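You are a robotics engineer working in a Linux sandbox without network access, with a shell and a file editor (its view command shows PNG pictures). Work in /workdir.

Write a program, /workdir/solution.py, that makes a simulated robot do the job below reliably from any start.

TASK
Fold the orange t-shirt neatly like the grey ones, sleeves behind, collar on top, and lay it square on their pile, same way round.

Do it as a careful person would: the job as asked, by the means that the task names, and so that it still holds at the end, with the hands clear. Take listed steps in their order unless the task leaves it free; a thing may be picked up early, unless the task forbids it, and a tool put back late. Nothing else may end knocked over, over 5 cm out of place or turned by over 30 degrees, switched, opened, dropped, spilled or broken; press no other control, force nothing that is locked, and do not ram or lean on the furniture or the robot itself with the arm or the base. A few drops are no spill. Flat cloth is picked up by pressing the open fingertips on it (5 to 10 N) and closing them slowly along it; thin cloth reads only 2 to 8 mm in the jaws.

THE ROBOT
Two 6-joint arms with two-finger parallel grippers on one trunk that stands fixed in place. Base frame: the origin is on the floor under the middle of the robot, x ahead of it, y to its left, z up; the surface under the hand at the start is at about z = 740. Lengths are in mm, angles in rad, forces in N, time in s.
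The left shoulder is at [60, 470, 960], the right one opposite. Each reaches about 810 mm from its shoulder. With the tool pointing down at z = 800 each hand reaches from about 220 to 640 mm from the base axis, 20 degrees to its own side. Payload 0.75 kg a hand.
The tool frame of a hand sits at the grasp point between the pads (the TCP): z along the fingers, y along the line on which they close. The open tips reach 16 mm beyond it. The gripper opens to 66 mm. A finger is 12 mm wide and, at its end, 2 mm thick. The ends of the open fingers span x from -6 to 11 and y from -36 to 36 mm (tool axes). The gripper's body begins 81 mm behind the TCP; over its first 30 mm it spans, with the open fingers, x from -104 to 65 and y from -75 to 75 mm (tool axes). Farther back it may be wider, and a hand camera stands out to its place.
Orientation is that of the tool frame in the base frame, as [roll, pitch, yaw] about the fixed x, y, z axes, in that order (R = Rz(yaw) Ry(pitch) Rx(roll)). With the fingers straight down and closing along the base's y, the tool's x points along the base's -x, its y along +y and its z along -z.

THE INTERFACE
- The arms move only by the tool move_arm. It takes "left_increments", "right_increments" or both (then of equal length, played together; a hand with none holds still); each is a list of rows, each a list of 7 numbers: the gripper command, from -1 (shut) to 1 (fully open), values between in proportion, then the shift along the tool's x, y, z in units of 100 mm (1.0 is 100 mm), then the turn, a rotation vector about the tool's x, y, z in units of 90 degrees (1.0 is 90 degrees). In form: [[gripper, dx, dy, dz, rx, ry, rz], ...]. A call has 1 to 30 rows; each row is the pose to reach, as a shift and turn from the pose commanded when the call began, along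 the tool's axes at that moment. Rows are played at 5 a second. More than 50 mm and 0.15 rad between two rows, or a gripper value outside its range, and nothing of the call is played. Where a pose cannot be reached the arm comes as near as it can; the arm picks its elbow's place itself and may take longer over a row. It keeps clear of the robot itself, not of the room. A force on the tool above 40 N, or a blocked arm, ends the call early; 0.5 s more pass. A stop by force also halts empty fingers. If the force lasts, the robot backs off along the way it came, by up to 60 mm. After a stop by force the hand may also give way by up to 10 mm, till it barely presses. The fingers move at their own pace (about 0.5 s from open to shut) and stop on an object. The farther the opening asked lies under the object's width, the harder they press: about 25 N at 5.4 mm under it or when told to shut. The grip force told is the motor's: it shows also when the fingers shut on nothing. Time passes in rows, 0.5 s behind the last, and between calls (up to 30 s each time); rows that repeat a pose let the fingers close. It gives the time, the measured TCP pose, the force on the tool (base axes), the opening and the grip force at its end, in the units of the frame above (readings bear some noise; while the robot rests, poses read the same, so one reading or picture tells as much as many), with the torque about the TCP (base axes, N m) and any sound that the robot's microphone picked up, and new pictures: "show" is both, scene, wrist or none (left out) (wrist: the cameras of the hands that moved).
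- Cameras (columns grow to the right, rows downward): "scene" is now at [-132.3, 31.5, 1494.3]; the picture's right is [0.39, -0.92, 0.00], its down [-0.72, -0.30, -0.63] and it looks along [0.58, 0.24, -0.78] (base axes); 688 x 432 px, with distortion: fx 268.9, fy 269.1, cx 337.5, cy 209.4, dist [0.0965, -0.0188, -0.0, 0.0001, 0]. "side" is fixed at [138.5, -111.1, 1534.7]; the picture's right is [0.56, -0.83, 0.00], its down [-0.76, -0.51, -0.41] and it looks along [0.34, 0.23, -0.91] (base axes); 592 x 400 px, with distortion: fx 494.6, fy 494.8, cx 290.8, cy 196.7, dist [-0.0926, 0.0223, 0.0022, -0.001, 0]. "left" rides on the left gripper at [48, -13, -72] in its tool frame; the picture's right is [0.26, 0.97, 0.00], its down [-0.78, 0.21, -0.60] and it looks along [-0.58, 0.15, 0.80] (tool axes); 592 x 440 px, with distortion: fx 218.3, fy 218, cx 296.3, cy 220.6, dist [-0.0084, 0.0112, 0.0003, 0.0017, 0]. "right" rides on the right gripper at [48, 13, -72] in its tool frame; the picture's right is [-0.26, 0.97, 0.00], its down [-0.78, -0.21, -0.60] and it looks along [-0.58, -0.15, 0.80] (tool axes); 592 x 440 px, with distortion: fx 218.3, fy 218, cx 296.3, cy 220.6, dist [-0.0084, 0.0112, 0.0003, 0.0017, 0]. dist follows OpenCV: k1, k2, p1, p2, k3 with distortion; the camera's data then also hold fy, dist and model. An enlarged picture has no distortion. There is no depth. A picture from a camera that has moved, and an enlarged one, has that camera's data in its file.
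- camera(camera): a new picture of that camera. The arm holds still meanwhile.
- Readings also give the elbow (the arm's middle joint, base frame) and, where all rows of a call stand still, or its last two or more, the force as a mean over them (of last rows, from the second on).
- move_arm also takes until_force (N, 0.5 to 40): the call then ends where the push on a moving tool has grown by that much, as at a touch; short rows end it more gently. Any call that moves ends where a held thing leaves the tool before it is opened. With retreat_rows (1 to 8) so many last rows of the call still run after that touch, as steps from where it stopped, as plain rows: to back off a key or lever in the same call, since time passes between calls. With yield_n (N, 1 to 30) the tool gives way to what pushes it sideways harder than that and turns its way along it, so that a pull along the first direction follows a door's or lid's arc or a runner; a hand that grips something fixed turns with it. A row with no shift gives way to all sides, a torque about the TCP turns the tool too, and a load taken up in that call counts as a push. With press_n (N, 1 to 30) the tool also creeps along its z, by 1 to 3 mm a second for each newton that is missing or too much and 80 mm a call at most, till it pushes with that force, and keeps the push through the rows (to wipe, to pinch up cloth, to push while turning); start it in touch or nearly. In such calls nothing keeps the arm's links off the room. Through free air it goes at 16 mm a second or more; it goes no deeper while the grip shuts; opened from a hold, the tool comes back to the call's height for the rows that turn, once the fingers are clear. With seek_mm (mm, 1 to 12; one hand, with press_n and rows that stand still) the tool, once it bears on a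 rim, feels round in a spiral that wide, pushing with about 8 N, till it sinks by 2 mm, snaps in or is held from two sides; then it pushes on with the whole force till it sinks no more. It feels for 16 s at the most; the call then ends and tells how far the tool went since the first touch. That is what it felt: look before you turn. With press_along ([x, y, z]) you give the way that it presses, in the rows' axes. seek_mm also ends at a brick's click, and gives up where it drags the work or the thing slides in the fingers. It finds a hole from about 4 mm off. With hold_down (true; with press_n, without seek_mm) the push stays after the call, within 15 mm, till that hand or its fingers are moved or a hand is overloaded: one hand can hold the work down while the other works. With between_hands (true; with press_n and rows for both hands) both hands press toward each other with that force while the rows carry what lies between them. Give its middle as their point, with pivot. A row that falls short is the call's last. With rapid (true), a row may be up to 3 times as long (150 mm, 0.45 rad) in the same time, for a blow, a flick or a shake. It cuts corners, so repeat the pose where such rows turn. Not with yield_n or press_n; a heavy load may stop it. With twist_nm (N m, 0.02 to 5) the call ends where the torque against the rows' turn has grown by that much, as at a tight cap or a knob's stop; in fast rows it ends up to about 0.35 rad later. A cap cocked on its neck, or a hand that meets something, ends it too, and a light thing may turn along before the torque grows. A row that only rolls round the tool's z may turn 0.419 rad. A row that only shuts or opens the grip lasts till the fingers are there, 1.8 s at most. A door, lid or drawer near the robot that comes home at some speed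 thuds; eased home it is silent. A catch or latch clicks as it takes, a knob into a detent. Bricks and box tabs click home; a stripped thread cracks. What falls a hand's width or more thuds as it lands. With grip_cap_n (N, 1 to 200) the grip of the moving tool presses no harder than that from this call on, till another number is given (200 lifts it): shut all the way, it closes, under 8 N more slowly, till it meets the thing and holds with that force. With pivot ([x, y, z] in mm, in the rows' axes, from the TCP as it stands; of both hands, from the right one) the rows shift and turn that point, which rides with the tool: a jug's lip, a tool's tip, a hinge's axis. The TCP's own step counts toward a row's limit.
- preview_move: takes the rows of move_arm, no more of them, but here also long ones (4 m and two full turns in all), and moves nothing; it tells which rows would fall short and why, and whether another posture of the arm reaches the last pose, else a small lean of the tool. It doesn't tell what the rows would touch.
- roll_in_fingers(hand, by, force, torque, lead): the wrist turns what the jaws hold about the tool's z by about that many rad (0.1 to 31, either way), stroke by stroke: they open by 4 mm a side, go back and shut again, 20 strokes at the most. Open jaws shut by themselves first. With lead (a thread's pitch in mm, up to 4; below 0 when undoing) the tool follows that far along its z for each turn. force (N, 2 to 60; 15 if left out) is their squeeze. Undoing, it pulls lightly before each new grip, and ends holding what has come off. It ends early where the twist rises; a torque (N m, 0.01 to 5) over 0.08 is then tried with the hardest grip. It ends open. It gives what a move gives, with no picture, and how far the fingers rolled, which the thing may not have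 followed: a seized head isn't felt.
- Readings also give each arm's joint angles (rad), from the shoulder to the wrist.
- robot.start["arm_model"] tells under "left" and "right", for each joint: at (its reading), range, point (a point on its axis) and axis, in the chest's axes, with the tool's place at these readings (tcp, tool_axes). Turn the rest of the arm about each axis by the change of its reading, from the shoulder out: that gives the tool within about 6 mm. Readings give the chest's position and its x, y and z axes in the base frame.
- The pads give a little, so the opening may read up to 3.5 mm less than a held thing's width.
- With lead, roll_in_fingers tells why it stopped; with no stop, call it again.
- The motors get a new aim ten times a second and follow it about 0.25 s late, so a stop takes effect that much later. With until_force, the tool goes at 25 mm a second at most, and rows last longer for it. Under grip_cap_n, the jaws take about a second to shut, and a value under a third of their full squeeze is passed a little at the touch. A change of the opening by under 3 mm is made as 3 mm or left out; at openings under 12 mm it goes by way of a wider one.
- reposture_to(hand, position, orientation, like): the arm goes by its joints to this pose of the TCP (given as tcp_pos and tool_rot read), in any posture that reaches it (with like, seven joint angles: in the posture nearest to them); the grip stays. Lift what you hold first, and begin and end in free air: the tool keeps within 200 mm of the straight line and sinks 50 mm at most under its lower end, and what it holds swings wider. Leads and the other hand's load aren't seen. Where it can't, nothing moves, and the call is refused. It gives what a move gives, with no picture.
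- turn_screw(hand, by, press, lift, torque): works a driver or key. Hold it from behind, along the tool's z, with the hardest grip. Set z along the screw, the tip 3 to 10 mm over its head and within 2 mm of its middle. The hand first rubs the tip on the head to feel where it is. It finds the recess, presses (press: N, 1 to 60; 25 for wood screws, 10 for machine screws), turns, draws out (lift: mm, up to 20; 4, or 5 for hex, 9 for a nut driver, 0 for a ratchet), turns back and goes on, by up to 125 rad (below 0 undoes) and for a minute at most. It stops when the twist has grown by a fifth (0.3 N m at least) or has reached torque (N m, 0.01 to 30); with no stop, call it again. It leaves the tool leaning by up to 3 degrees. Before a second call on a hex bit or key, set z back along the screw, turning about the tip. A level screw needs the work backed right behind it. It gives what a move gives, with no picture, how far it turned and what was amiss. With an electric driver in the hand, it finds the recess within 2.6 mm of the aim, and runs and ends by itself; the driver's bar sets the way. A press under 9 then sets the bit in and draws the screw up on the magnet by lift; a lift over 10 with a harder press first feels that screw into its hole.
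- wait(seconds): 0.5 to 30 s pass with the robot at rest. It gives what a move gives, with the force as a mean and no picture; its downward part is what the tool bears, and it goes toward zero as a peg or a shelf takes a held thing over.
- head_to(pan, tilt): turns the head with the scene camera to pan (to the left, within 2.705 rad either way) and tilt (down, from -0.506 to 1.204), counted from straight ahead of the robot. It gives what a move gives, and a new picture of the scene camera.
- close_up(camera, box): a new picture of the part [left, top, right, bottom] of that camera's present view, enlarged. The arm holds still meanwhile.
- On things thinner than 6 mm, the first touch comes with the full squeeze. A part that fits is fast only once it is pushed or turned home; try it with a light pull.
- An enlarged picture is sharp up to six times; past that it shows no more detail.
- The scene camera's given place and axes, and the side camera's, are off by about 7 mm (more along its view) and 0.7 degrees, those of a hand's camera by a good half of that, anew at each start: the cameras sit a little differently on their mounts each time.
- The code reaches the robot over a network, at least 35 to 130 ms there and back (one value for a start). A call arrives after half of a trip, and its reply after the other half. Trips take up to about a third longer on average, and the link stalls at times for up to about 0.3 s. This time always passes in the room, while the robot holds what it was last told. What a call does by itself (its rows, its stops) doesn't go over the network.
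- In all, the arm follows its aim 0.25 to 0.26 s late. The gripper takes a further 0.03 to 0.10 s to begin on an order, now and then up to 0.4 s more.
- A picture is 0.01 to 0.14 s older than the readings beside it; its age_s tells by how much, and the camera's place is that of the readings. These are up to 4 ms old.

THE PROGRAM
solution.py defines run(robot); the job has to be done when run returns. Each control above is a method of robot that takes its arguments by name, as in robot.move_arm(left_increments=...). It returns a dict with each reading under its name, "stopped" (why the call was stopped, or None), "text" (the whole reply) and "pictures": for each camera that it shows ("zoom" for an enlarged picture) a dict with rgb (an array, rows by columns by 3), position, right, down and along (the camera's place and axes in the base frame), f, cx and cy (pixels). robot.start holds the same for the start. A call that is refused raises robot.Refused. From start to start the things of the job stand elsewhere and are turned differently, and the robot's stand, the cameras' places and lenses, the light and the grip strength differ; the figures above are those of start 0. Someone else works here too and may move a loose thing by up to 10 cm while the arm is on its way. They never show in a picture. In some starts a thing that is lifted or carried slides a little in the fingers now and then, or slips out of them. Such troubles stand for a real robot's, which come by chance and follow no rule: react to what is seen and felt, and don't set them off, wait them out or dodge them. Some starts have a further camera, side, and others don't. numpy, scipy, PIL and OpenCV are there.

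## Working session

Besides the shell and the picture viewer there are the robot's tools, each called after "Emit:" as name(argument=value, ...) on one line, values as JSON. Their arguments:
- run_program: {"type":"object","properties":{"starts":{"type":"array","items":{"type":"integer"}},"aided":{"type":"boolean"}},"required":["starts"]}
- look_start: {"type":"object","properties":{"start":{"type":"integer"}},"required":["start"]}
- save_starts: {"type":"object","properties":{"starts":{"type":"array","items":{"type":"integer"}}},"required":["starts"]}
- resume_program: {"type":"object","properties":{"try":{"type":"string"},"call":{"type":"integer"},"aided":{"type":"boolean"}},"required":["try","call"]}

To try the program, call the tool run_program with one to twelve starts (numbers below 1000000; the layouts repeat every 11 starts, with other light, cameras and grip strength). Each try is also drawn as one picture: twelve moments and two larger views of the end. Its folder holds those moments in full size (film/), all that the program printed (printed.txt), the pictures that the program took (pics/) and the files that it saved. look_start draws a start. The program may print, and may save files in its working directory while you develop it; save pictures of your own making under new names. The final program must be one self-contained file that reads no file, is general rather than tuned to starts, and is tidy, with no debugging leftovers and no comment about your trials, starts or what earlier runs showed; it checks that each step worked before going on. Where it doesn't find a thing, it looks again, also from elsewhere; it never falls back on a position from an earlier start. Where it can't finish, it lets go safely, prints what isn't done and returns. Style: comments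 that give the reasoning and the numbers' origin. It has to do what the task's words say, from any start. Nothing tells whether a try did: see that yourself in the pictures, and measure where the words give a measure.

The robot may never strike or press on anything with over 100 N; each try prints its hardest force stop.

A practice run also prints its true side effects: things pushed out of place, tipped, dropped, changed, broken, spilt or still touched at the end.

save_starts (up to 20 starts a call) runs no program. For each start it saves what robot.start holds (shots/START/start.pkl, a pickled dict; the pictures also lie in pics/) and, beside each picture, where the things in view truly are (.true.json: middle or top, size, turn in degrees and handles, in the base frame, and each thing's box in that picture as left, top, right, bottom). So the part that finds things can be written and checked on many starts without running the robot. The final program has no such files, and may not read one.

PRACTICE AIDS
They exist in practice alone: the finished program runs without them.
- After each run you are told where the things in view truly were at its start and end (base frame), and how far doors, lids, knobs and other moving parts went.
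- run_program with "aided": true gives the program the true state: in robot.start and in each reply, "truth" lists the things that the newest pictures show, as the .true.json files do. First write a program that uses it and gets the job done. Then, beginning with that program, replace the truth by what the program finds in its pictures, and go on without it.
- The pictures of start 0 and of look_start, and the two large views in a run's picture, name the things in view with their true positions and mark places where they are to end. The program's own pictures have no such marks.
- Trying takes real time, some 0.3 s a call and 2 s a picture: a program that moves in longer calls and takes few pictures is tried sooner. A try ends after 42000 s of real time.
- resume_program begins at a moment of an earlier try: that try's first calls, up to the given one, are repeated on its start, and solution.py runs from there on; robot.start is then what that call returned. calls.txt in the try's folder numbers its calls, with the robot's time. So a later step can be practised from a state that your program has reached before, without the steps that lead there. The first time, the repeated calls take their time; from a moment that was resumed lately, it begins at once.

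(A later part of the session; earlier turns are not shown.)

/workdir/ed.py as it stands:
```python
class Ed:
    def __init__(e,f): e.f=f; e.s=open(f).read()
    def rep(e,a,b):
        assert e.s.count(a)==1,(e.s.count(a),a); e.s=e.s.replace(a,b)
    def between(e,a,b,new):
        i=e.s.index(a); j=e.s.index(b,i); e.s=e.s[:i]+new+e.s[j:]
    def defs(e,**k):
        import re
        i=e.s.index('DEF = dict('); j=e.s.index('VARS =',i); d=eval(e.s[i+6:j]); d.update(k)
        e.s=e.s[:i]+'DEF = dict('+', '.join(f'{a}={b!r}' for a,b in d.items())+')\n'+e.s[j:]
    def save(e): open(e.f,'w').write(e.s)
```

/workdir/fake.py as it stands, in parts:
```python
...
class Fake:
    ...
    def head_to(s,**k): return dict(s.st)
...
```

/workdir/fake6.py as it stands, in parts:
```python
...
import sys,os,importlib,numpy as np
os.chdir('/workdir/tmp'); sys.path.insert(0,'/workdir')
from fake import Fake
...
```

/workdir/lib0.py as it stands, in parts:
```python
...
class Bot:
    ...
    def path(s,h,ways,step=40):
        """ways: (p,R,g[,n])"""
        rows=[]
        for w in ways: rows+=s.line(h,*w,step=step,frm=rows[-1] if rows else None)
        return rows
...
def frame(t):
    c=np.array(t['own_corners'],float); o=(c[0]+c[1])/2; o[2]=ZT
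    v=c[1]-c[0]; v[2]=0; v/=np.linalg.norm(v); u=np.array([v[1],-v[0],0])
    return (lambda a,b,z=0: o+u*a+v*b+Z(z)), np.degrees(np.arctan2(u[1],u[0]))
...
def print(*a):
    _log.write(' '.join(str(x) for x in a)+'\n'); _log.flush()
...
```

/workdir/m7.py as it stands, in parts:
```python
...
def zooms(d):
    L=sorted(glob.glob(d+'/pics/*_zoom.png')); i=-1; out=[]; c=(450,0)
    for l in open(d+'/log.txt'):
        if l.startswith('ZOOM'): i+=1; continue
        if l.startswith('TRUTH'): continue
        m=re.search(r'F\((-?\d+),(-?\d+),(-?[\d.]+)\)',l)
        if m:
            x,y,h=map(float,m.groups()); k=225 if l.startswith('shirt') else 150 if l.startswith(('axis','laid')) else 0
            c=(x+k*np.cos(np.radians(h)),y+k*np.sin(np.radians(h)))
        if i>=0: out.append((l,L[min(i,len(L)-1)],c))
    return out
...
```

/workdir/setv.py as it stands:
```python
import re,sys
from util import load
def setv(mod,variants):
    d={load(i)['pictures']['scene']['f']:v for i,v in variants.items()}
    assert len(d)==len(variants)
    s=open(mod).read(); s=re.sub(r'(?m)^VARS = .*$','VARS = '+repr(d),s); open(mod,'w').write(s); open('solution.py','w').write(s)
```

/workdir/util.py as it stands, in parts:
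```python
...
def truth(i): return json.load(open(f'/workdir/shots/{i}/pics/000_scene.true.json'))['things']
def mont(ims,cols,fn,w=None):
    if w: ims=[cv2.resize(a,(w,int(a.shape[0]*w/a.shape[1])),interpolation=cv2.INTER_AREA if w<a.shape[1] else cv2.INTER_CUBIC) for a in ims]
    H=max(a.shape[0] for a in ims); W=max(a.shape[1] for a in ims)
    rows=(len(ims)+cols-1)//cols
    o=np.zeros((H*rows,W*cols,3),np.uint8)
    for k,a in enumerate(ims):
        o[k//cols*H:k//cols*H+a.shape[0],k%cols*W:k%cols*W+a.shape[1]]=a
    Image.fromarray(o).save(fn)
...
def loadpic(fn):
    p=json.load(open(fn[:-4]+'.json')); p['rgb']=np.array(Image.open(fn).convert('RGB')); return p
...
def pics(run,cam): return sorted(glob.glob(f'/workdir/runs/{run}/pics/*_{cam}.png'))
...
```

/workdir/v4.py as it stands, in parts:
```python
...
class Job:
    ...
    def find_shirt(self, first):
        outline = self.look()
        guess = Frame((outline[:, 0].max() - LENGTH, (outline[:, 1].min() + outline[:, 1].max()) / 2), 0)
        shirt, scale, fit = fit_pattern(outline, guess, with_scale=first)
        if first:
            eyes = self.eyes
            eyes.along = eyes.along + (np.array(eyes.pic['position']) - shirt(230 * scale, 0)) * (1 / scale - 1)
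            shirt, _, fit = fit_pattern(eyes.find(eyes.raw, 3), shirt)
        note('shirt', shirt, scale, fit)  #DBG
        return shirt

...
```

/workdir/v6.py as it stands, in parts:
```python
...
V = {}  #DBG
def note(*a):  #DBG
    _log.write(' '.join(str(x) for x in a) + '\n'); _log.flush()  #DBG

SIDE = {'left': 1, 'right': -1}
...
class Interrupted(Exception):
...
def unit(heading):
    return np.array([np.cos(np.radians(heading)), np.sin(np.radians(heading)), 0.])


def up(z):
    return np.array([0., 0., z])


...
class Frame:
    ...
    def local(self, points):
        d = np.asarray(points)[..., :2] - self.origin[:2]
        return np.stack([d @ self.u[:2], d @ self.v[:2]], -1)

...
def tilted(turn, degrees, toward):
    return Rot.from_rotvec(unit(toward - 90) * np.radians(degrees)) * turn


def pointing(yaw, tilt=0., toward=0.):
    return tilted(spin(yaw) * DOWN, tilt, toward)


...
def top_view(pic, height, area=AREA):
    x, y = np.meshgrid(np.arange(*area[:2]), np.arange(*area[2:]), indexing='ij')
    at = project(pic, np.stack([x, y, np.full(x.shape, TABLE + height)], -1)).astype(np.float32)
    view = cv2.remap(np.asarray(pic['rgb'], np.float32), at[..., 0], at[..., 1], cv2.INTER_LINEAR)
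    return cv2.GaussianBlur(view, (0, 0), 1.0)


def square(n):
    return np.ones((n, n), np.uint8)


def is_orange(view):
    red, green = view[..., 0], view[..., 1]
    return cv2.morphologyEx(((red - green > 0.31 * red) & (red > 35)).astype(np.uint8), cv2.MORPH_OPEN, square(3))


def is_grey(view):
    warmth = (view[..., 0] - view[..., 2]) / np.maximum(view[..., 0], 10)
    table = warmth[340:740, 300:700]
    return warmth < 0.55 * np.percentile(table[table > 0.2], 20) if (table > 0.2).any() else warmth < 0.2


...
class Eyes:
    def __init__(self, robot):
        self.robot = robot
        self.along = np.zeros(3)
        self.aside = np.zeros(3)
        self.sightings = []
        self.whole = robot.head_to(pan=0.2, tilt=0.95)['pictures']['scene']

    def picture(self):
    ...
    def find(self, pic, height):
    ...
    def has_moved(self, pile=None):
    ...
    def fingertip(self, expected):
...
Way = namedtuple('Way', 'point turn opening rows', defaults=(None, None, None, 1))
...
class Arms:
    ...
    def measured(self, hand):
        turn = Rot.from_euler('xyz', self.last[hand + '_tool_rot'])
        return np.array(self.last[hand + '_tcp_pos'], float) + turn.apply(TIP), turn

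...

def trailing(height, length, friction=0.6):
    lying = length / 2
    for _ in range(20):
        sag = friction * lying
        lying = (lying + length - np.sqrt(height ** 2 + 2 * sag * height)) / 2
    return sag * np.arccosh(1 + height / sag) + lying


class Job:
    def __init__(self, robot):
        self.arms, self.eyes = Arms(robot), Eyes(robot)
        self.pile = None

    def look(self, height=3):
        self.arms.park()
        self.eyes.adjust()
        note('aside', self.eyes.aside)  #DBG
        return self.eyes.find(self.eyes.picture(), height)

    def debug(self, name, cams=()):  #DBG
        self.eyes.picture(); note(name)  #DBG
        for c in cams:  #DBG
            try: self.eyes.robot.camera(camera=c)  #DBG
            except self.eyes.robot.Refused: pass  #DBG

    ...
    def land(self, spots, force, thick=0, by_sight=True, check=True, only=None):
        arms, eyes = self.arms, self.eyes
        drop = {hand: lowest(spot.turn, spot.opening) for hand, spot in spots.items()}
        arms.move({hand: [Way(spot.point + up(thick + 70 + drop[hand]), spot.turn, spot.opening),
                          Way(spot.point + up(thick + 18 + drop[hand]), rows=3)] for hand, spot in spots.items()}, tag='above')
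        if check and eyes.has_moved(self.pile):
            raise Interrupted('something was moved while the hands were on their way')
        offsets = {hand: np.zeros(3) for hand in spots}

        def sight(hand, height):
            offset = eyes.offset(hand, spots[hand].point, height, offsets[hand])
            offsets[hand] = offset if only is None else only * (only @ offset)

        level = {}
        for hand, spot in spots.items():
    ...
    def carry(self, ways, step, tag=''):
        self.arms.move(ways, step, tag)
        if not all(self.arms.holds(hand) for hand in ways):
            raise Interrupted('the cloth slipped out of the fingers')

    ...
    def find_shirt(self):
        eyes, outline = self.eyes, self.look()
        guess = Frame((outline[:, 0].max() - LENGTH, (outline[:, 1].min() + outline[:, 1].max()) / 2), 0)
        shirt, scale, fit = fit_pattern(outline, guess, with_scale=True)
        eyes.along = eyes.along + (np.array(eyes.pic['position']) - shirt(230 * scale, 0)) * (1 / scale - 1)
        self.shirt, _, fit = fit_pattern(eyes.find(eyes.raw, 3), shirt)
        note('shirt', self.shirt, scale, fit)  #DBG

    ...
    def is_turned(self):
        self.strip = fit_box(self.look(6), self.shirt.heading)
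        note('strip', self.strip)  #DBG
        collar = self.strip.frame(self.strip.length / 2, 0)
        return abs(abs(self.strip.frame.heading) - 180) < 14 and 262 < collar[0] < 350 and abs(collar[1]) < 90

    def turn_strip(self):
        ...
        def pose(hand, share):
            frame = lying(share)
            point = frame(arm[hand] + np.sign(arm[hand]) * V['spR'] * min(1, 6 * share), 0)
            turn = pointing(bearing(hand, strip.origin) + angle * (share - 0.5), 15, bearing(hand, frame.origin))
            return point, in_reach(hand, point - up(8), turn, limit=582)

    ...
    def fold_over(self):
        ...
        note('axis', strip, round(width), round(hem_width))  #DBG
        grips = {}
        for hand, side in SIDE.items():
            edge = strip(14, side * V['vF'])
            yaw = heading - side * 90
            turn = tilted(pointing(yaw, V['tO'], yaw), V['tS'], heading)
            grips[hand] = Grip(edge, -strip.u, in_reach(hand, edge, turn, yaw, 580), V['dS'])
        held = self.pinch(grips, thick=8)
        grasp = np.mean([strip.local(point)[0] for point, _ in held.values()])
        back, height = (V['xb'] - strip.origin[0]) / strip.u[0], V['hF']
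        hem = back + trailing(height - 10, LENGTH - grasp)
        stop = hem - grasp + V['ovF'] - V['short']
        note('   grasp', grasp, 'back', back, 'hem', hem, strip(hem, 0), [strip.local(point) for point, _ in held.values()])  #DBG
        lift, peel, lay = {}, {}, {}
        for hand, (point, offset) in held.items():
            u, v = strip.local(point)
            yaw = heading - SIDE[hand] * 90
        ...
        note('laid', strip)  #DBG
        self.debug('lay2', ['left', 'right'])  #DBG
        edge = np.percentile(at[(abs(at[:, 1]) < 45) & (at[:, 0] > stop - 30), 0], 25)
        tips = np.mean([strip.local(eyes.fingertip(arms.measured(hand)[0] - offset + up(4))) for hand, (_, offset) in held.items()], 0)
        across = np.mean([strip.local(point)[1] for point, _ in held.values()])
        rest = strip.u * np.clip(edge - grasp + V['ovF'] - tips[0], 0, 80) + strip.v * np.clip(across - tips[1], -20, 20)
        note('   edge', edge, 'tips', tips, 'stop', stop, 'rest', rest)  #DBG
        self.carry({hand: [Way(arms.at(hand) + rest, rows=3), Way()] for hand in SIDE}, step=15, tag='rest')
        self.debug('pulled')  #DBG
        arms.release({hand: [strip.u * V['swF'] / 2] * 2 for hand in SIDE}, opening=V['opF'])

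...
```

View /tmp/a.png

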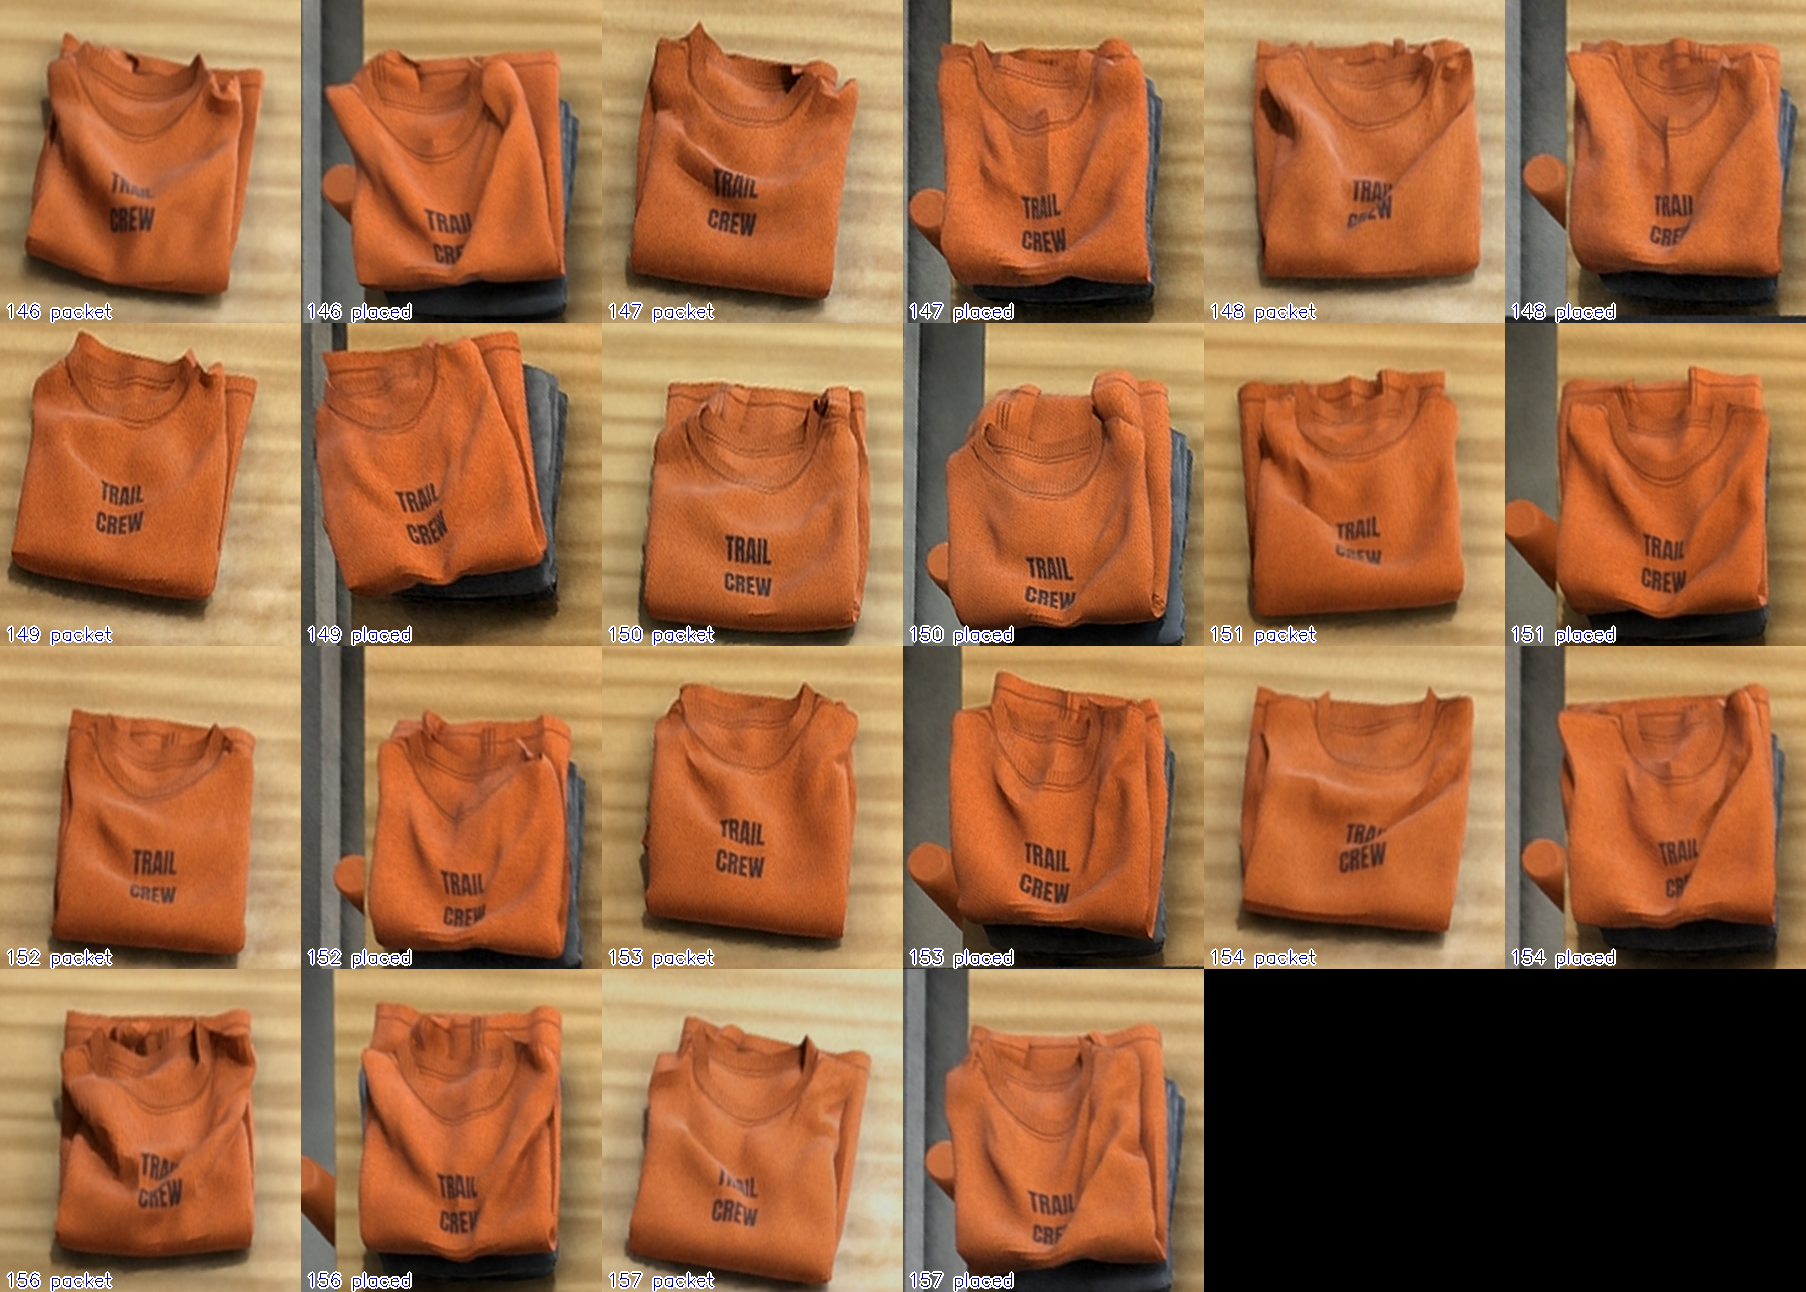

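View /tmp/b.png

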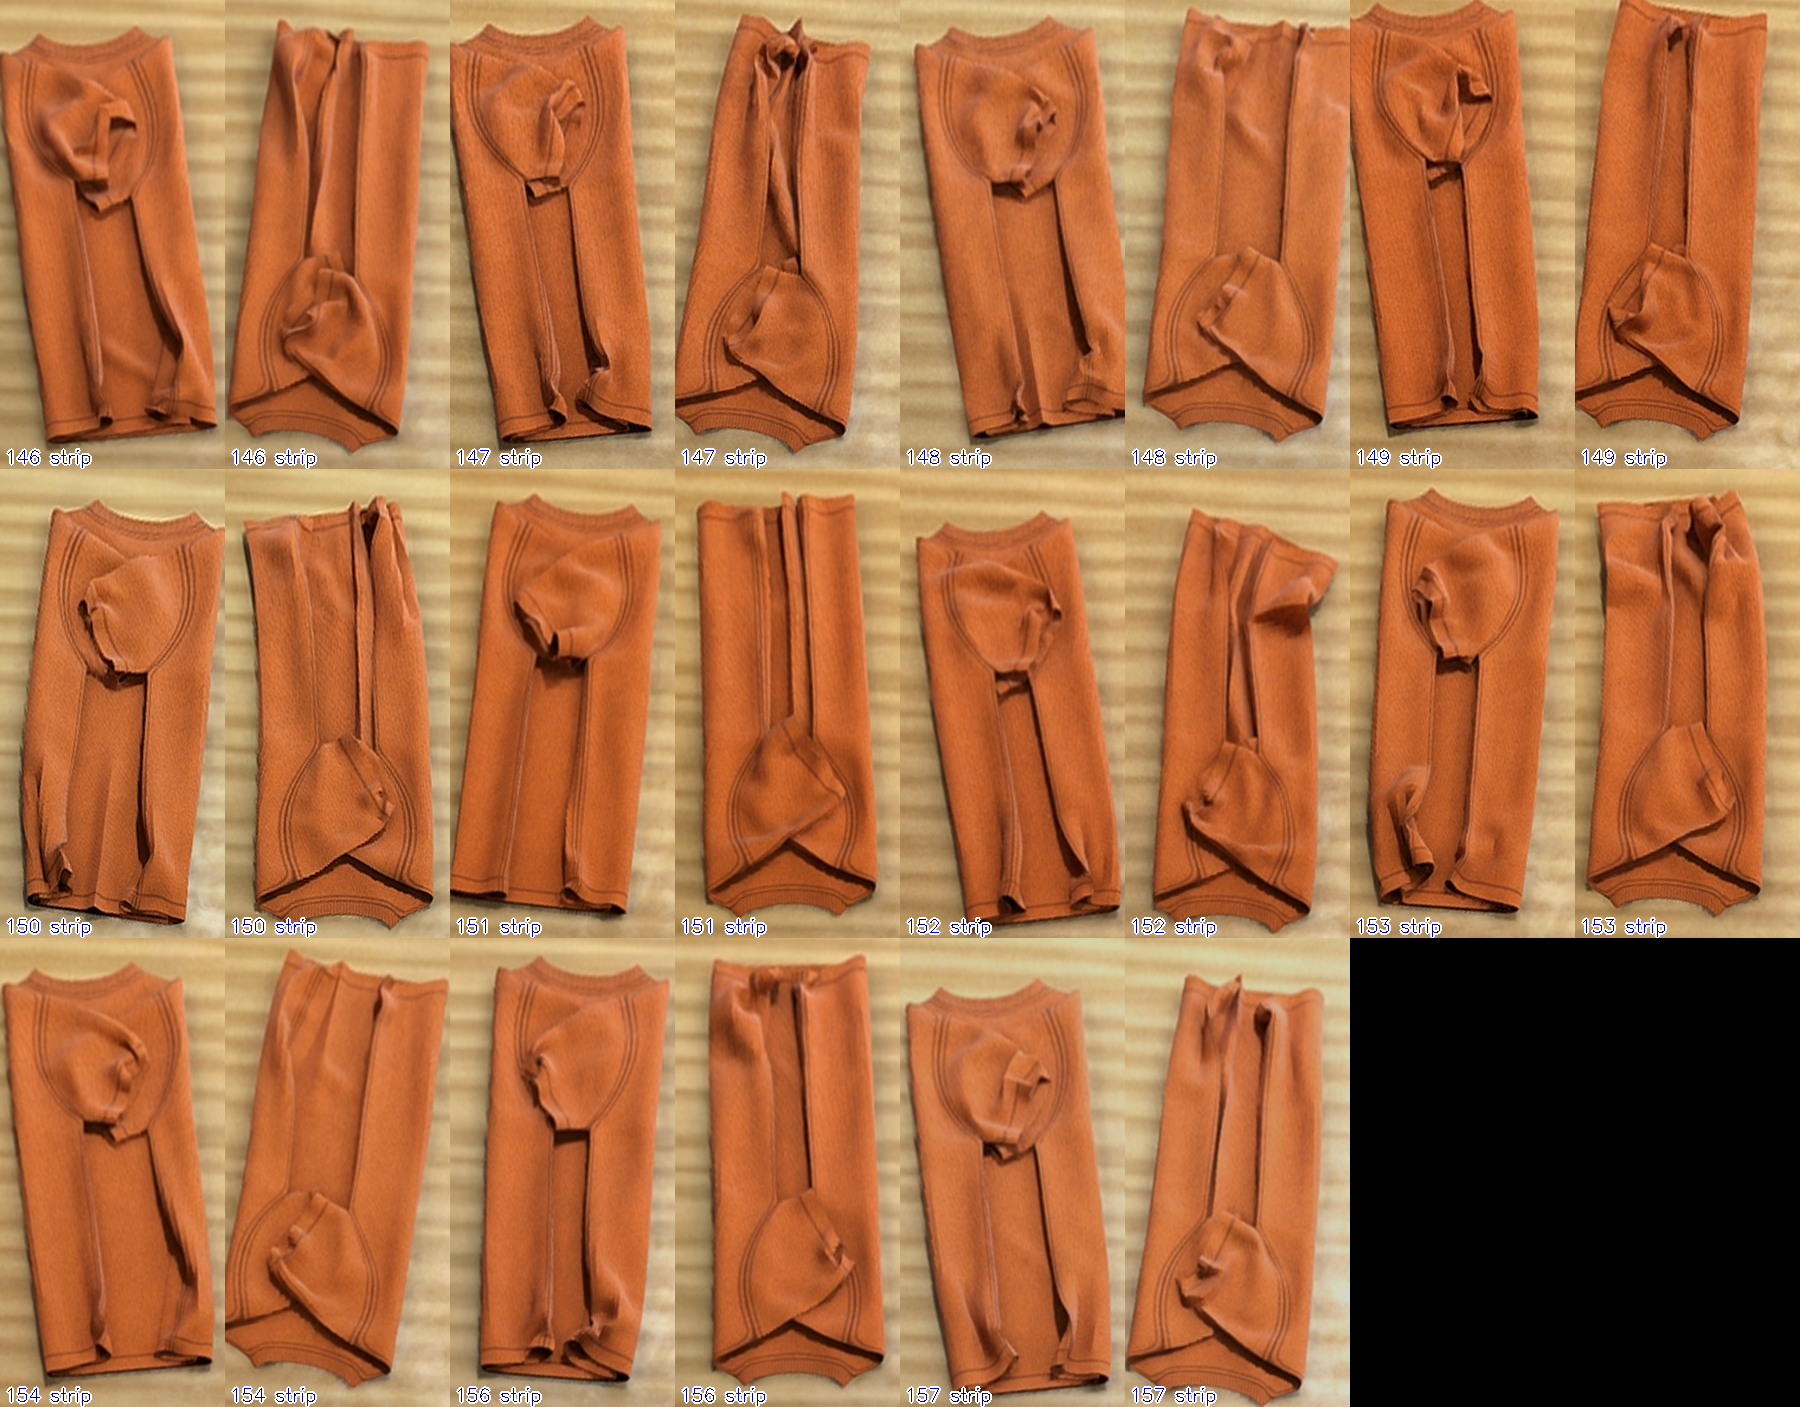

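```bash
cd /workdir && python3 m7.py 017 146,149,157,152 'lifted:0:755,peeled:0:755,laid:0:760,pulled:0:760,packet:-1:755' 170,150 10 /tmp/a.png 2000; python3 m7.py 017 146,148,150,151,152,154,157,153 'shirt.*out:1:745' 250,290 4 /tmp/b.png 1500; python3 -c "
from util import *
a=np.array(Image.open('/tmp/a.png'));b=np.array(Image.open('/tmp/b.png'))
o=np.zeros((a.shape[0]+b.shape[0],2000,3),np.uint8);o[:a.shape[0],:a.shape[1]]=a;o[a.shape[0]:,:b.shape[1]]=b;Image.fromarray(o).save('/tmp/a.png')"
```

```text
(no output)
```

View /tmp/a.png

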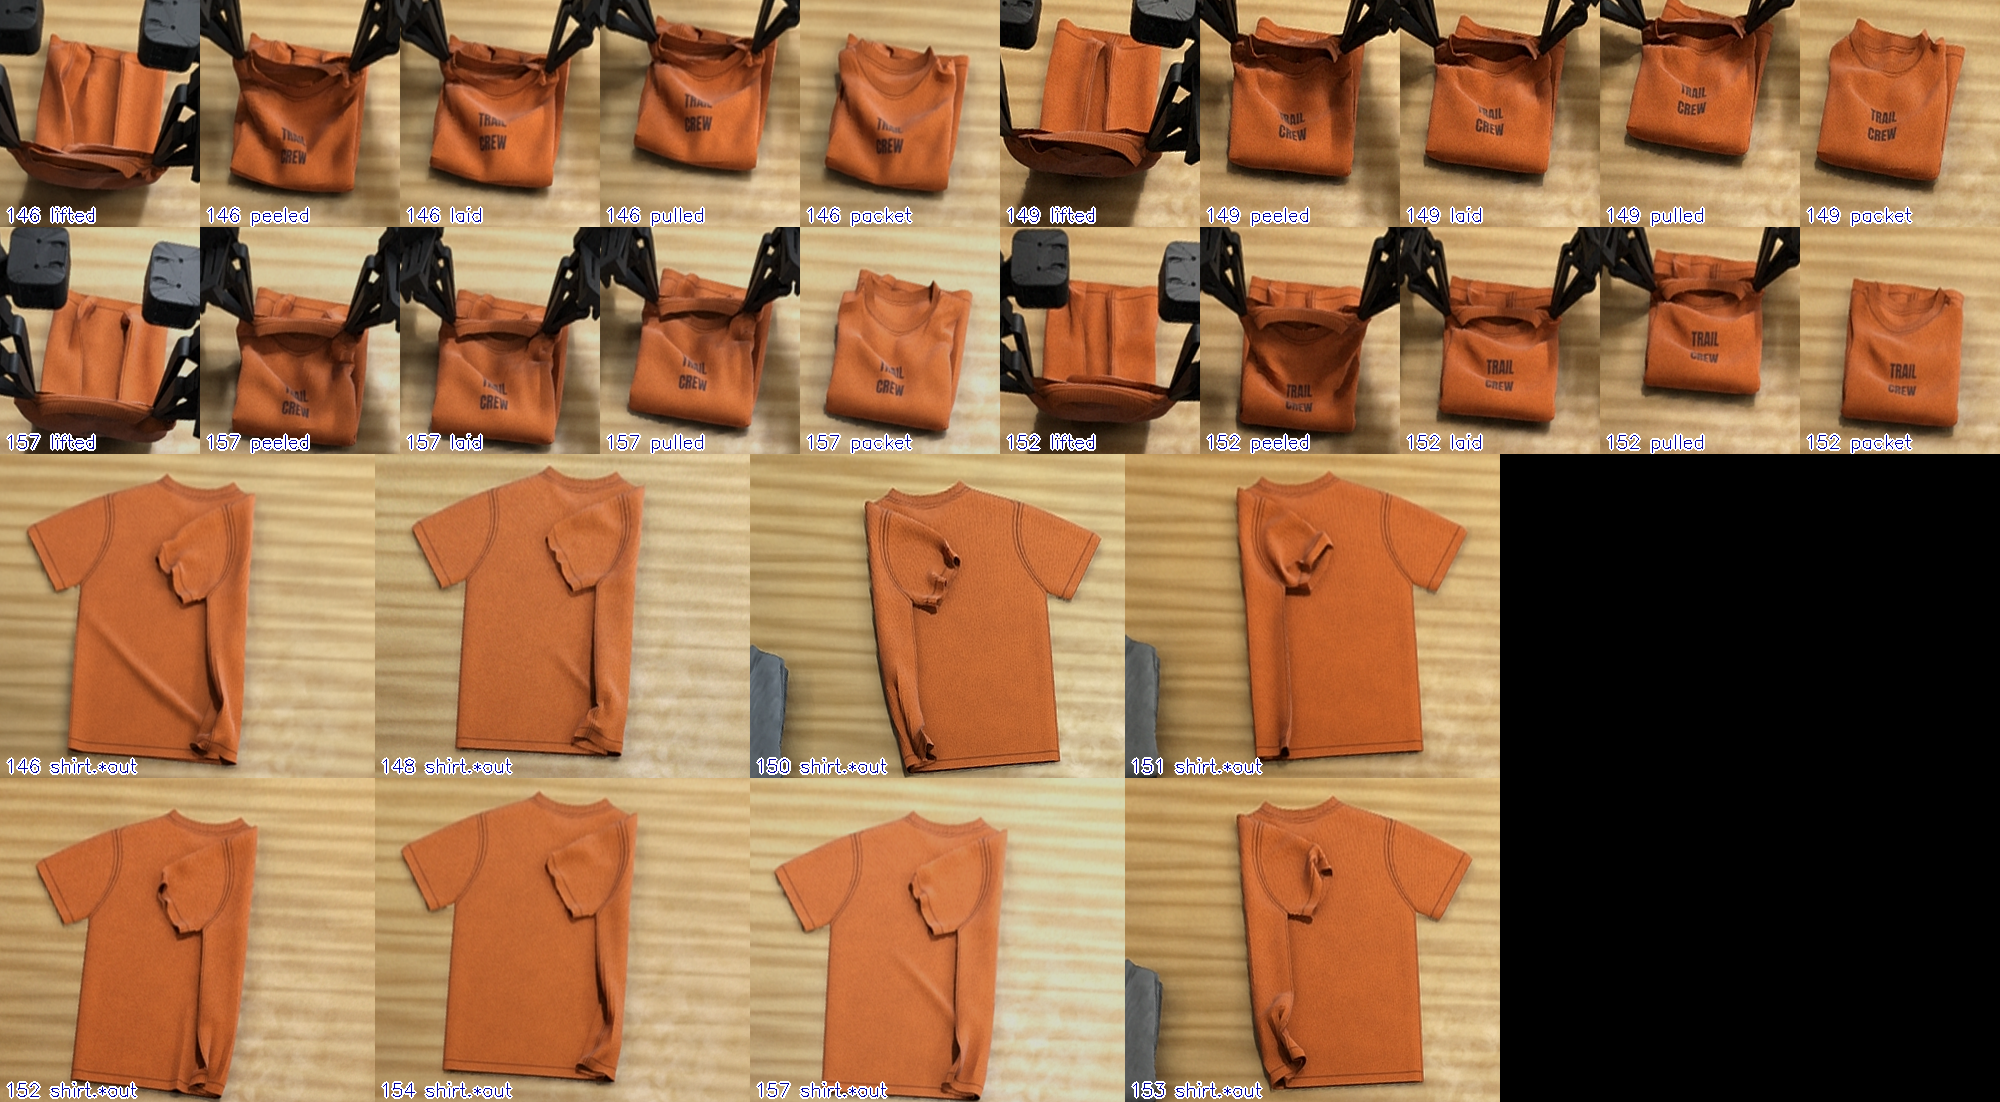

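```bash
cd /workdir && mkdir -p tmp && cat > hm.py <<'EOF'
import sys,os
os.chdir('/workdir/tmp'); sys.path.insert(0,'/workdir')
from util import *
import v6 as M
Z=pics('017_start155','zoom'); a,b=loadpic(Z[1]),loadpic(Z[2])
e=M.Eyes.__new__(M.Eyes); e.along=np.zeros(3); e.aside=np.zeros(3); e.find(a,3)
view=M.top_view(b,3)
was_bare = ~M.is_grey(e.view) & (M.is_orange(e.view) == 0)
bare = ~M.is_grey(view) & (M.is_orange(view) == 0) & (view[..., 0] > 0.5 * np.median(e.view[was_bare][:, 0]))
wc=cv2.erode(e.mask,M.square(13))>0; wb=cv2.erode(was_bare.astype(np.uint8),M.square(13))>0
o=view.copy(); o[bare&wc]=(0,0,255); o[(M.is_orange(view)>0)&wb]=(0,255,0)
mont([np.ascontiguousarray(x[::-1,::-1].astype(np.uint8)) for x in (e.view,o)],2,'/tmp/a.png',700)
EOF
python3 hm.py; cat runs/01[67]_start*/log.txt | grep changed | awk '{print $2}' | sort -n | tail -15 | tr '\n' ' '
python3 - <<'EOF'
import glob,numpy as np
for d in sorted(glob.glob('/workdir/runs/017_start*')):
    out=[]
    for l in open(d+'/log.txt'):
        if l.startswith('TRUTH orange'): t=eval(l[l.index('{'):])
        if (l.startswith('shirt') and 'out' in l) or l.startswith('strip'):
            c=np.array(t['own_corners']); out.append(f"{np.linalg.norm(c[0,:2]-c[1,:2]):.0f}/{np.linalg.norm(c[2,:2]-c[3,:2]):.0f} z{t['top_z']-741:.0f}")
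        if l.startswith(('packet','shifted','placed')):
            c=np.array(t['corners']); out.append(l[:3]+f" z{t['top_z']-741-41*l.startswith('pl'):.0f}")
    print(d[-3:],out)
EOF
```

```text
457 467 492 527 547 564 740 741 773 796 965 1068 1239 1244 1271 146 ['333/496 z6', '212/207 z34', '212/207 z34', '67/80 z37', '50/82 z33', 'pac z33', 'pac z40', 'shi z40', 'shi z38', 'pla z39']
147 ['334/495 z7', '179/200 z31', '179/200 z31', '40/85 z32', '26/87 z33', 'pac z33', 'pac z44', 'shi z44', 'shi z40', 'pla z38']
148 ['334/492 z7', '204/213 z30', '204/213 z30', '73/73 z29', '74/77 z28', 'pac z28', 'pac z44', 'shi z44', 'shi z41', 'pla z42']
149 ['334/496 z6', '181/206 z30', '181/206 z30', '32/79 z31', '26/79 z31', 'pac z31', 'pac z34', 'shi z34', 'shi z32', 'pla z31']
150 ['333/491 z16', '202/230 z38', '202/230 z38', '79/71 z38', '85/74 z37', 'pac z37', 'pac z37', 'shi z37', 'shi z37', 'pla z35']
151 ['333/497 z7', '211/219 z27', '211/219 z27', '75/87 z39', '51/87 z38', 'pac z38', 'pac z36', 'shi z36', 'shi z36', 'pla z36']
152 ['333/499 z7', '211/197 z25', '211/197 z25', '91/89 z32', '64/91 z33', 'pac z33', 'pac z37', 'shi z37', 'shi z36', 'pla z39']
153 ['333/494 z7', '203/226 z36', '203/226 z36', '41/77 z36', '41/85 z36', 'pac z36', 'pac z37', 'shi z37', 'shi z36', 'pla z48']
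154 ['333/494 z6', '222/225 z29', '222/225 z29', '75/75 z28', '70/76 z27', 'pac z27', 'pac z42', 'shi z42', 'shi z41', 'pla z43']
155 []
156 ['333/494 z6', '175/205 z29', '175/205 z29', '37/96 z31', '38/98 z30', 'pac z30', 'pac z45', 'shi z45', 'shi z39', 'pla z38']
157 ['333/490 z6', '203/211 z32', '203/211 z32', '55/82 z31', '43/82 z31', 'pac z31', 'pac z40', 'shi z40', 'shi z36', 'pla z39']
```

View /tmp/a.png

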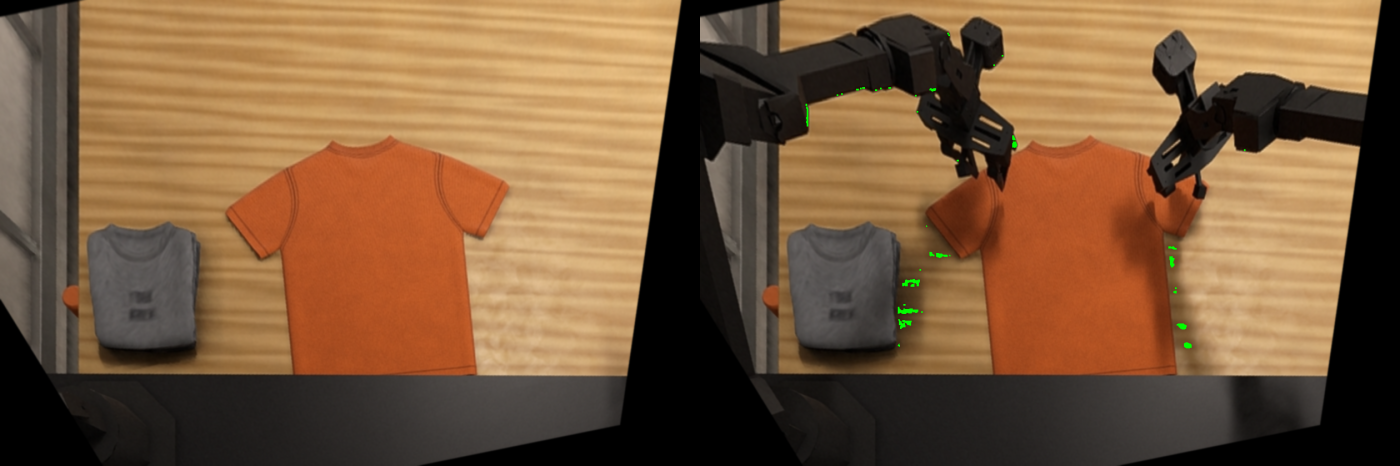

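```bash
cd /workdir && cat > col.py <<'EOF'
import sys,os
os.chdir('/workdir/tmp'); sys.path.insert(0,'/workdir')
from util import *
import v6 as M
R=[]
for d in sorted(glob.glob('/workdir/runs/01[1467]_start*')):
    Z=sorted(glob.glob(d+'/pics/*_zoom.png'))
    if len(Z)<4: continue
    v=M.top_view(loadpic(Z[1]),3); red=(v[...,0]-v[...,1])/np.maximum(v[...,0],10)
    e=M.Eyes.__new__(M.Eyes); e.along=np.zeros(3); e.aside=np.zeros(3); e.find(loadpic(Z[1]),3)
    sh=cv2.erode(e.mask,M.square(9))>0
    tb=np.zeros_like(sh); tb[150:740,150:780]=1; tb&=cv2.dilate(e.mask,M.square(15))==0; tb&=~M.is_grey(v)
    v2=M.top_view(loadpic(Z[2]),3); red2=(v2[...,0]-v2[...,1])/np.maximum(v2[...,0],10)
    lo=[]
    for z in Z[3:]:
        w=M.top_view(loadpic(z),3); e.find(loadpic(z),3); r=(w[...,0]-w[...,1])/np.maximum(w[...,0],10); m=(cv2.erode(e.mask,M.square(9))>0)&(w[...,0]>60)
        if m.sum()>20000: lo.append(np.percentile(r[m],1))
    R.append((np.median(red[tb]),np.percentile(red2[tb&(v2[...,0]>35)],99.8),np.min(lo+[1]),np.percentile(red[sh],0.5),np.median(red[sh]),d[-3:]))
for r in sorted(R)[::3]+sorted(R)[-2:]: print(np.round(r[:5],2).tolist(),r[5])
EOF
python3 col.py
```

```text
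[0.08, 0.26, 0.35, 0.41, 0.45] 157
[0.11, 0.23, 0.32, 0.41, 0.45] 137
[0.12, 0.5, 0.38, 0.43, 0.48] 113
[0.13, 0.22, 0.42, 0.44, 0.48] 133
[0.13, 0.5, 0.43, 0.44, 0.49] 111
[0.13, 0.26, 0.39, 0.43, 0.47] 135
[0.14, 0.25, 0.38, 0.45, 0.48] 147
[0.14, 0.28, 0.38, 0.43, 0.47] 140
[0.15, 0.24, 0.4, 0.45, 0.48] 156
[0.15, 0.5, 0.38, 0.45, 0.5] 114
[0.16, 0.29, 0.39, 0.46, 0.5] 149
[0.16, 0.51, 0.43, 0.46, 0.51] 115
[0.17, 0.33, 0.41, 0.45, 0.49] 153
[0.18, 0.29, 0.4, 0.46, 0.5] 151
[0.19, 0.32, 0.41, 0.47, 0.5] 123
[0.21, 0.37, 0.49, 0.49, 0.53] 155
[0.21, 0.36, 0.31, 0.48, 0.52] 134
[0.22, 0.37, 0.32, 0.48, 0.52] 145
```

```bash
cd /workdir && python3 -c "
from util import *
for t in truth(146): print(t)
"; ls runs/017_start146/pics | tail -4; python3 - <<'EOF'
import glob,numpy as np
for d in sorted(glob.glob('/workdir/runs/017_start*')):
    L=[l for l in open(d+'/log.txt') if l.startswith('TRUTH')][-3:]
    T=[eval(l[l.index('{'):]) for l in L]
    try:
        o=[t for t in T if 'corners' in t][0]; g=max([t for t in T if 'yaw' in t and 'corners' not in t],key=lambda t:t['centre'][2])
    except Exception as e: continue
    a=np.radians(g['yaw']+90); R=np.array([[np.cos(a),np.sin(a)],[-np.sin(a),np.cos(a)]])
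    c=(np.array(o['corners'])[:,:2]-g['centre'][:2])@R.T
    c=sorted(c.round().astype(int).tolist(),key=lambda p:(p[0]>0,p[1]))
    print(d[-3:],c,'neck',(R@(np.array(o['neck'][:2])-g['centre'][:2])).round(), o['top_z'])
EOF
```

```text
{'name': 'orange t-shirt', 'centre': [428.0, 32.0, 742.0], 'corners': [[190.0, -125.0, 742.0], [532.0, -225.0, 743.0], [554.0, 279.0, 743.0], [204.0, 208.0, 742.0]], 'top_z': 748.0, 'own_corners': [[190.0, -125.0, 742.0], [204.0, 208.0, 742.0], [554.0, 279.0, 743.0], [532.0, -225.0, 743.0]], 'lies_open': 1.0, 'neck': [631.0, 23.0, 742.0], 'box': [268, 191, 409, 298]}
{'name': 'folded grey t-shirt', 'centre': [332.0, 424.0, 771.0], 'size': [189.0, 229.0, 21.0], 'yaw': -89.0, 'tilt': 0, 'foot_top_z': [761.0, 782.0], 'box': [164, 224, 246, 288]}
{'name': 'folded grey t-shirt', 'centre': [342.0, 427.0, 750.0], 'size': [189.0, 229.0, 21.0], 'yaw': -92.0, 'tilt': 0, 'foot_top_z': [738.0, 762.0], 'box': [169, 234, 247, 290]}
144_zoom.json
144_zoom.png
145_left.json
145_left.png
146 [[-88, -93], [-98, 86], [125, -86], [120, 95]] neck [84. 24.] 821.0
147 [[-111, -89], [-106, 81], [103, -81], [105, 84]] neck [83. -3.] 820.0
148 [[-93, -98], [-90, 91], [119, -86], [118, 97]] neck [87.  1.] 824.0
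149 [[-98, -84], [-124, 79], [110, -68], [91, 103]] neck [75. 46.] 813.0
150 [[-100, -71], [-99, 105], [126, -79], [126, 95]] neck [69. 23.] 817.0
151 [[-107, -90], [-92, 87], [119, -95], [121, 91]] neck [ 78. -17.] 818.0
152 [[-106, -78], [-83, 93], [112, -95], [133, 73]] neck [ 81. -13.] 821.0
153 [[-109, -78], [-93, 87], [105, -91], [131, 59]] neck [84.  1.] 830.0
154 [[-104, -89], [-101, 87], [111, -94], [115, 98]] neck [ 88. -14.] 825.0
155 [[-172, -579], [-188, -246], [178, -648], [154, -144]] neck [ 254. -392.] 748.0
156 [[-105, -89], [-94, 81], [114, -103], [129, 68]] neck [ 75. -15.] 820.0
157 [[-89, -87], [-98, 88], [124, -82], [127, 87]] neck [84. 13.] 821.0
```

```bash
cd /workdir && python3 - <<'EOF'
from ed import Ed
from setv import setv
e=Ed('v6.py')
e.between("def is_orange(view):","def is_grey",'''def redness(view):
    return (view[..., 0] - view[..., 1]) / np.maximum(view[..., 0], 10)


''')
e.s=e.s.replace("is_orange(","self.is_orange(")
e.rep("""        self.whole = robot.head_to(pan=0.2, tilt=0.95)['pictures']['scene']
""","""        self.orange = 0.36
        self.whole = robot.head_to(pan=0.2, tilt=0.95)['pictures']['scene']

    def is_orange(self, view):
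        orange = (redness(view) > self.orange) & (view[..., 0] > 35)
        return cv2.morphologyEx(orange.astype(np.uint8), cv2.MORPH_OPEN, square(3))

    def learn_colours(self):
        red = redness(self.view)
        shirt = np.median(red[self.mask > 0])
        table = np.median(red[(cv2.dilate(self.mask, square(121)) > self.mask) & ~is_grey(self.view)])
        self.orange = table + 0.56 * (shirt - table)
        note('colours', table, shirt, self.orange)  #DBG
""")
e.rep("""        eyes, outline = self.eyes, self.look()
""","""        eyes = self.eyes
        self.look()
        eyes.learn_colours()
        outline = eyes.find(eyes.raw, 3)
""")
e.rep("""        if check and eyes.has_moved(self.pile):
            raise""","""        self.alarmed = check and not self.alarmed and eyes.has_moved(self.pile)
        if self.alarmed:
            raise""")
e.rep("        self.pile = None\n","        self.pile = None\n        self.alarmed = False\n")
e.rep("abs(abs(self.strip.frame.heading) - 180) < 14 and 262 < collar[0] < 350 and abs(collar[1]) < 90","abs(abs(self.strip.frame.heading) - 180) < 33 and 255 < collar[0] < 350 and abs(collar[1]) < 100")
e.rep("np.sign(arm[hand]) * V['spR'] * min(1, 6 * share), 0)","np.sign(arm[hand]) * V['spR'] * min(1, 6 * share), way * (V['vC'] if arm[hand] > 0 else -V['vH']))")
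e.between("        grasp = np.mean([strip.local(point)[0]","        self.debug('pulled')",'''        held = {hand: (*strip.local(point), offset) for hand, (point, offset) in held.items()}
        grasp, across = np.mean([(u, v) for u, v, _ in held.values()], 0)
        back = (V['xb'] + 0.6 * V['vF'] * abs(strip.u[1]) - strip.origin[0]) / strip.u[0]

        def both(*stations):
            ways = {}
            for hand, (u, v, offset) in held.items():
                yaw = strip.heading - SIDE[hand] * 90
                ways[hand] = [Way(strip(along + (u - grasp) * ahead, v, height) + offset,
                                  tilted(pointing(yaw, V['tO'], yaw), tilt, strip.heading + 180))
                              for along, height, tilt, ahead in stations] + [Way()]
            return ways

        def hem_in_sight(beyond):
            at = strip.local(eyes.find(eyes.picture(), 6))
            at = at[at[:, 0] > beyond]
            middle = at[abs(at[:, 1]) < 45, 0]
            if not len(middle):
                raise Interrupted('the hem is not to be seen')
            edge = np.percentile(middle, 25)
            sides = at[(at[:, 0] > edge - 60) & (at[:, 0] < edge - 15), 1]
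            left, right = (np.median(sides[sides * side > 45]) if (sides * side > 45).any() else 0 for side in (1, -1))
            note('   hem', round(edge), round(left), round(right))  #DBG
            return edge, (left + right) / 2 if left - right > 140 else 0

        self.carry(both((grasp - 12, 55, -V['tS'], 1), ((grasp + back) / 2 - 10, (55 + V['hF']) / 2, 0, 1), (back, V['hF'], 0, 1),
                        (back + 5, V['hD'], 0, 0)), step=22, tag='lift')
        hem, aside = hem_in_sight(back + 190)
        note('lifted', strip)  #DBG
        pivot, heading = strip(back, 0), strip.heading + np.degrees(np.arctan2(aside, hem - back))
        strip = Frame(pivot - back * unit(heading), heading)
        stop = hem - grasp + V['ovF'] - V['short']
        self.carry(both((back + 15 + 1.2 * (V['hD'] - V['hP']), V['hP'], 0, 0), (stop - V['slope'] * (V['hP'] - V['zF']), V['hP'], V['tF'] / 2, -1),
                        (stop, V['zF'], V['tF'], -1)), step=24, tag='peel')
        edge, _ = hem_in_sight(stop - 30)
        note('laid', strip)  #DBG
        tips = np.mean([strip.local(eyes.fingertip(arms.measured(hand)[0] - offset + up(4))) for hand, (_, _, offset) in held.items()], 0)
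        rest = strip.u * np.clip(edge - grasp + V['ovF'] - tips[0], 0, 80) + strip.v * np.clip(across - tips[1], -20, 20)
        note('   edge', round(hem), round(aside), round(edge), 'tips', tips, 'stop', round(stop), 'rest', rest, 'grasp', round(grasp), round(across))  #DBG
        self.carry({hand: [Way(arms.at(hand) + rest, rows=3), Way()] for hand in SIDE}, step=15, tag='rest')
''')
e.between("def trailing(","class Job:","")
e.defs(tA=45,swA=14,zA=24,EA=91,EB=96,vH=0,vC=0,hF=220,hP=80,tO=28,dS=42,vF=72,ovY=-19,fM=5,tF=26,ovF=28)
e.save()
A=dict(vH=50,aT=172,xT=497,yT=48,aH=110); B=dict(vH=50,aT=160,xT=492,yT=45,aH=125)
import pickle; pickle.dump((A,B),open('tmp/ab.pkl','wb'))
EOF
python3 fake6.py v6 0,2 v | grep -E "lift|peel|hem|edge|rest|STEEP|^[02] " | head -30
```

```text
Traceback (most recent call last):
  File "/workdir/fake6.py", line 32, in <module>
    r=Fake(i); M.run(r); print(i,round(r.st['t']),[o[:90] for o in out if any(k in o for k in('STEEP','CUT','grasp','GIVEUP','INTERR'))])
               ~~~~~^^^
  File "/workdir/v6.py", line 814, in run
    job.do()
    ~~~~~~^^
  File "/workdir/v6.py", line 795, in do
    self.find_shirt()
    ~~~~~~~~~~~~~~~^^
  File "/workdir/v6.py", line 537, in find_shirt
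    eyes.learn_colours()
    ~~~~~~~~~~~~~~~~~~^^
  File "/workdir/v6.py", line 222, in learn_colours
    red = redness(self.view)
                  ^^^^^^^^^
AttributeError: 'Eyes' object has no attribute 'view'
```

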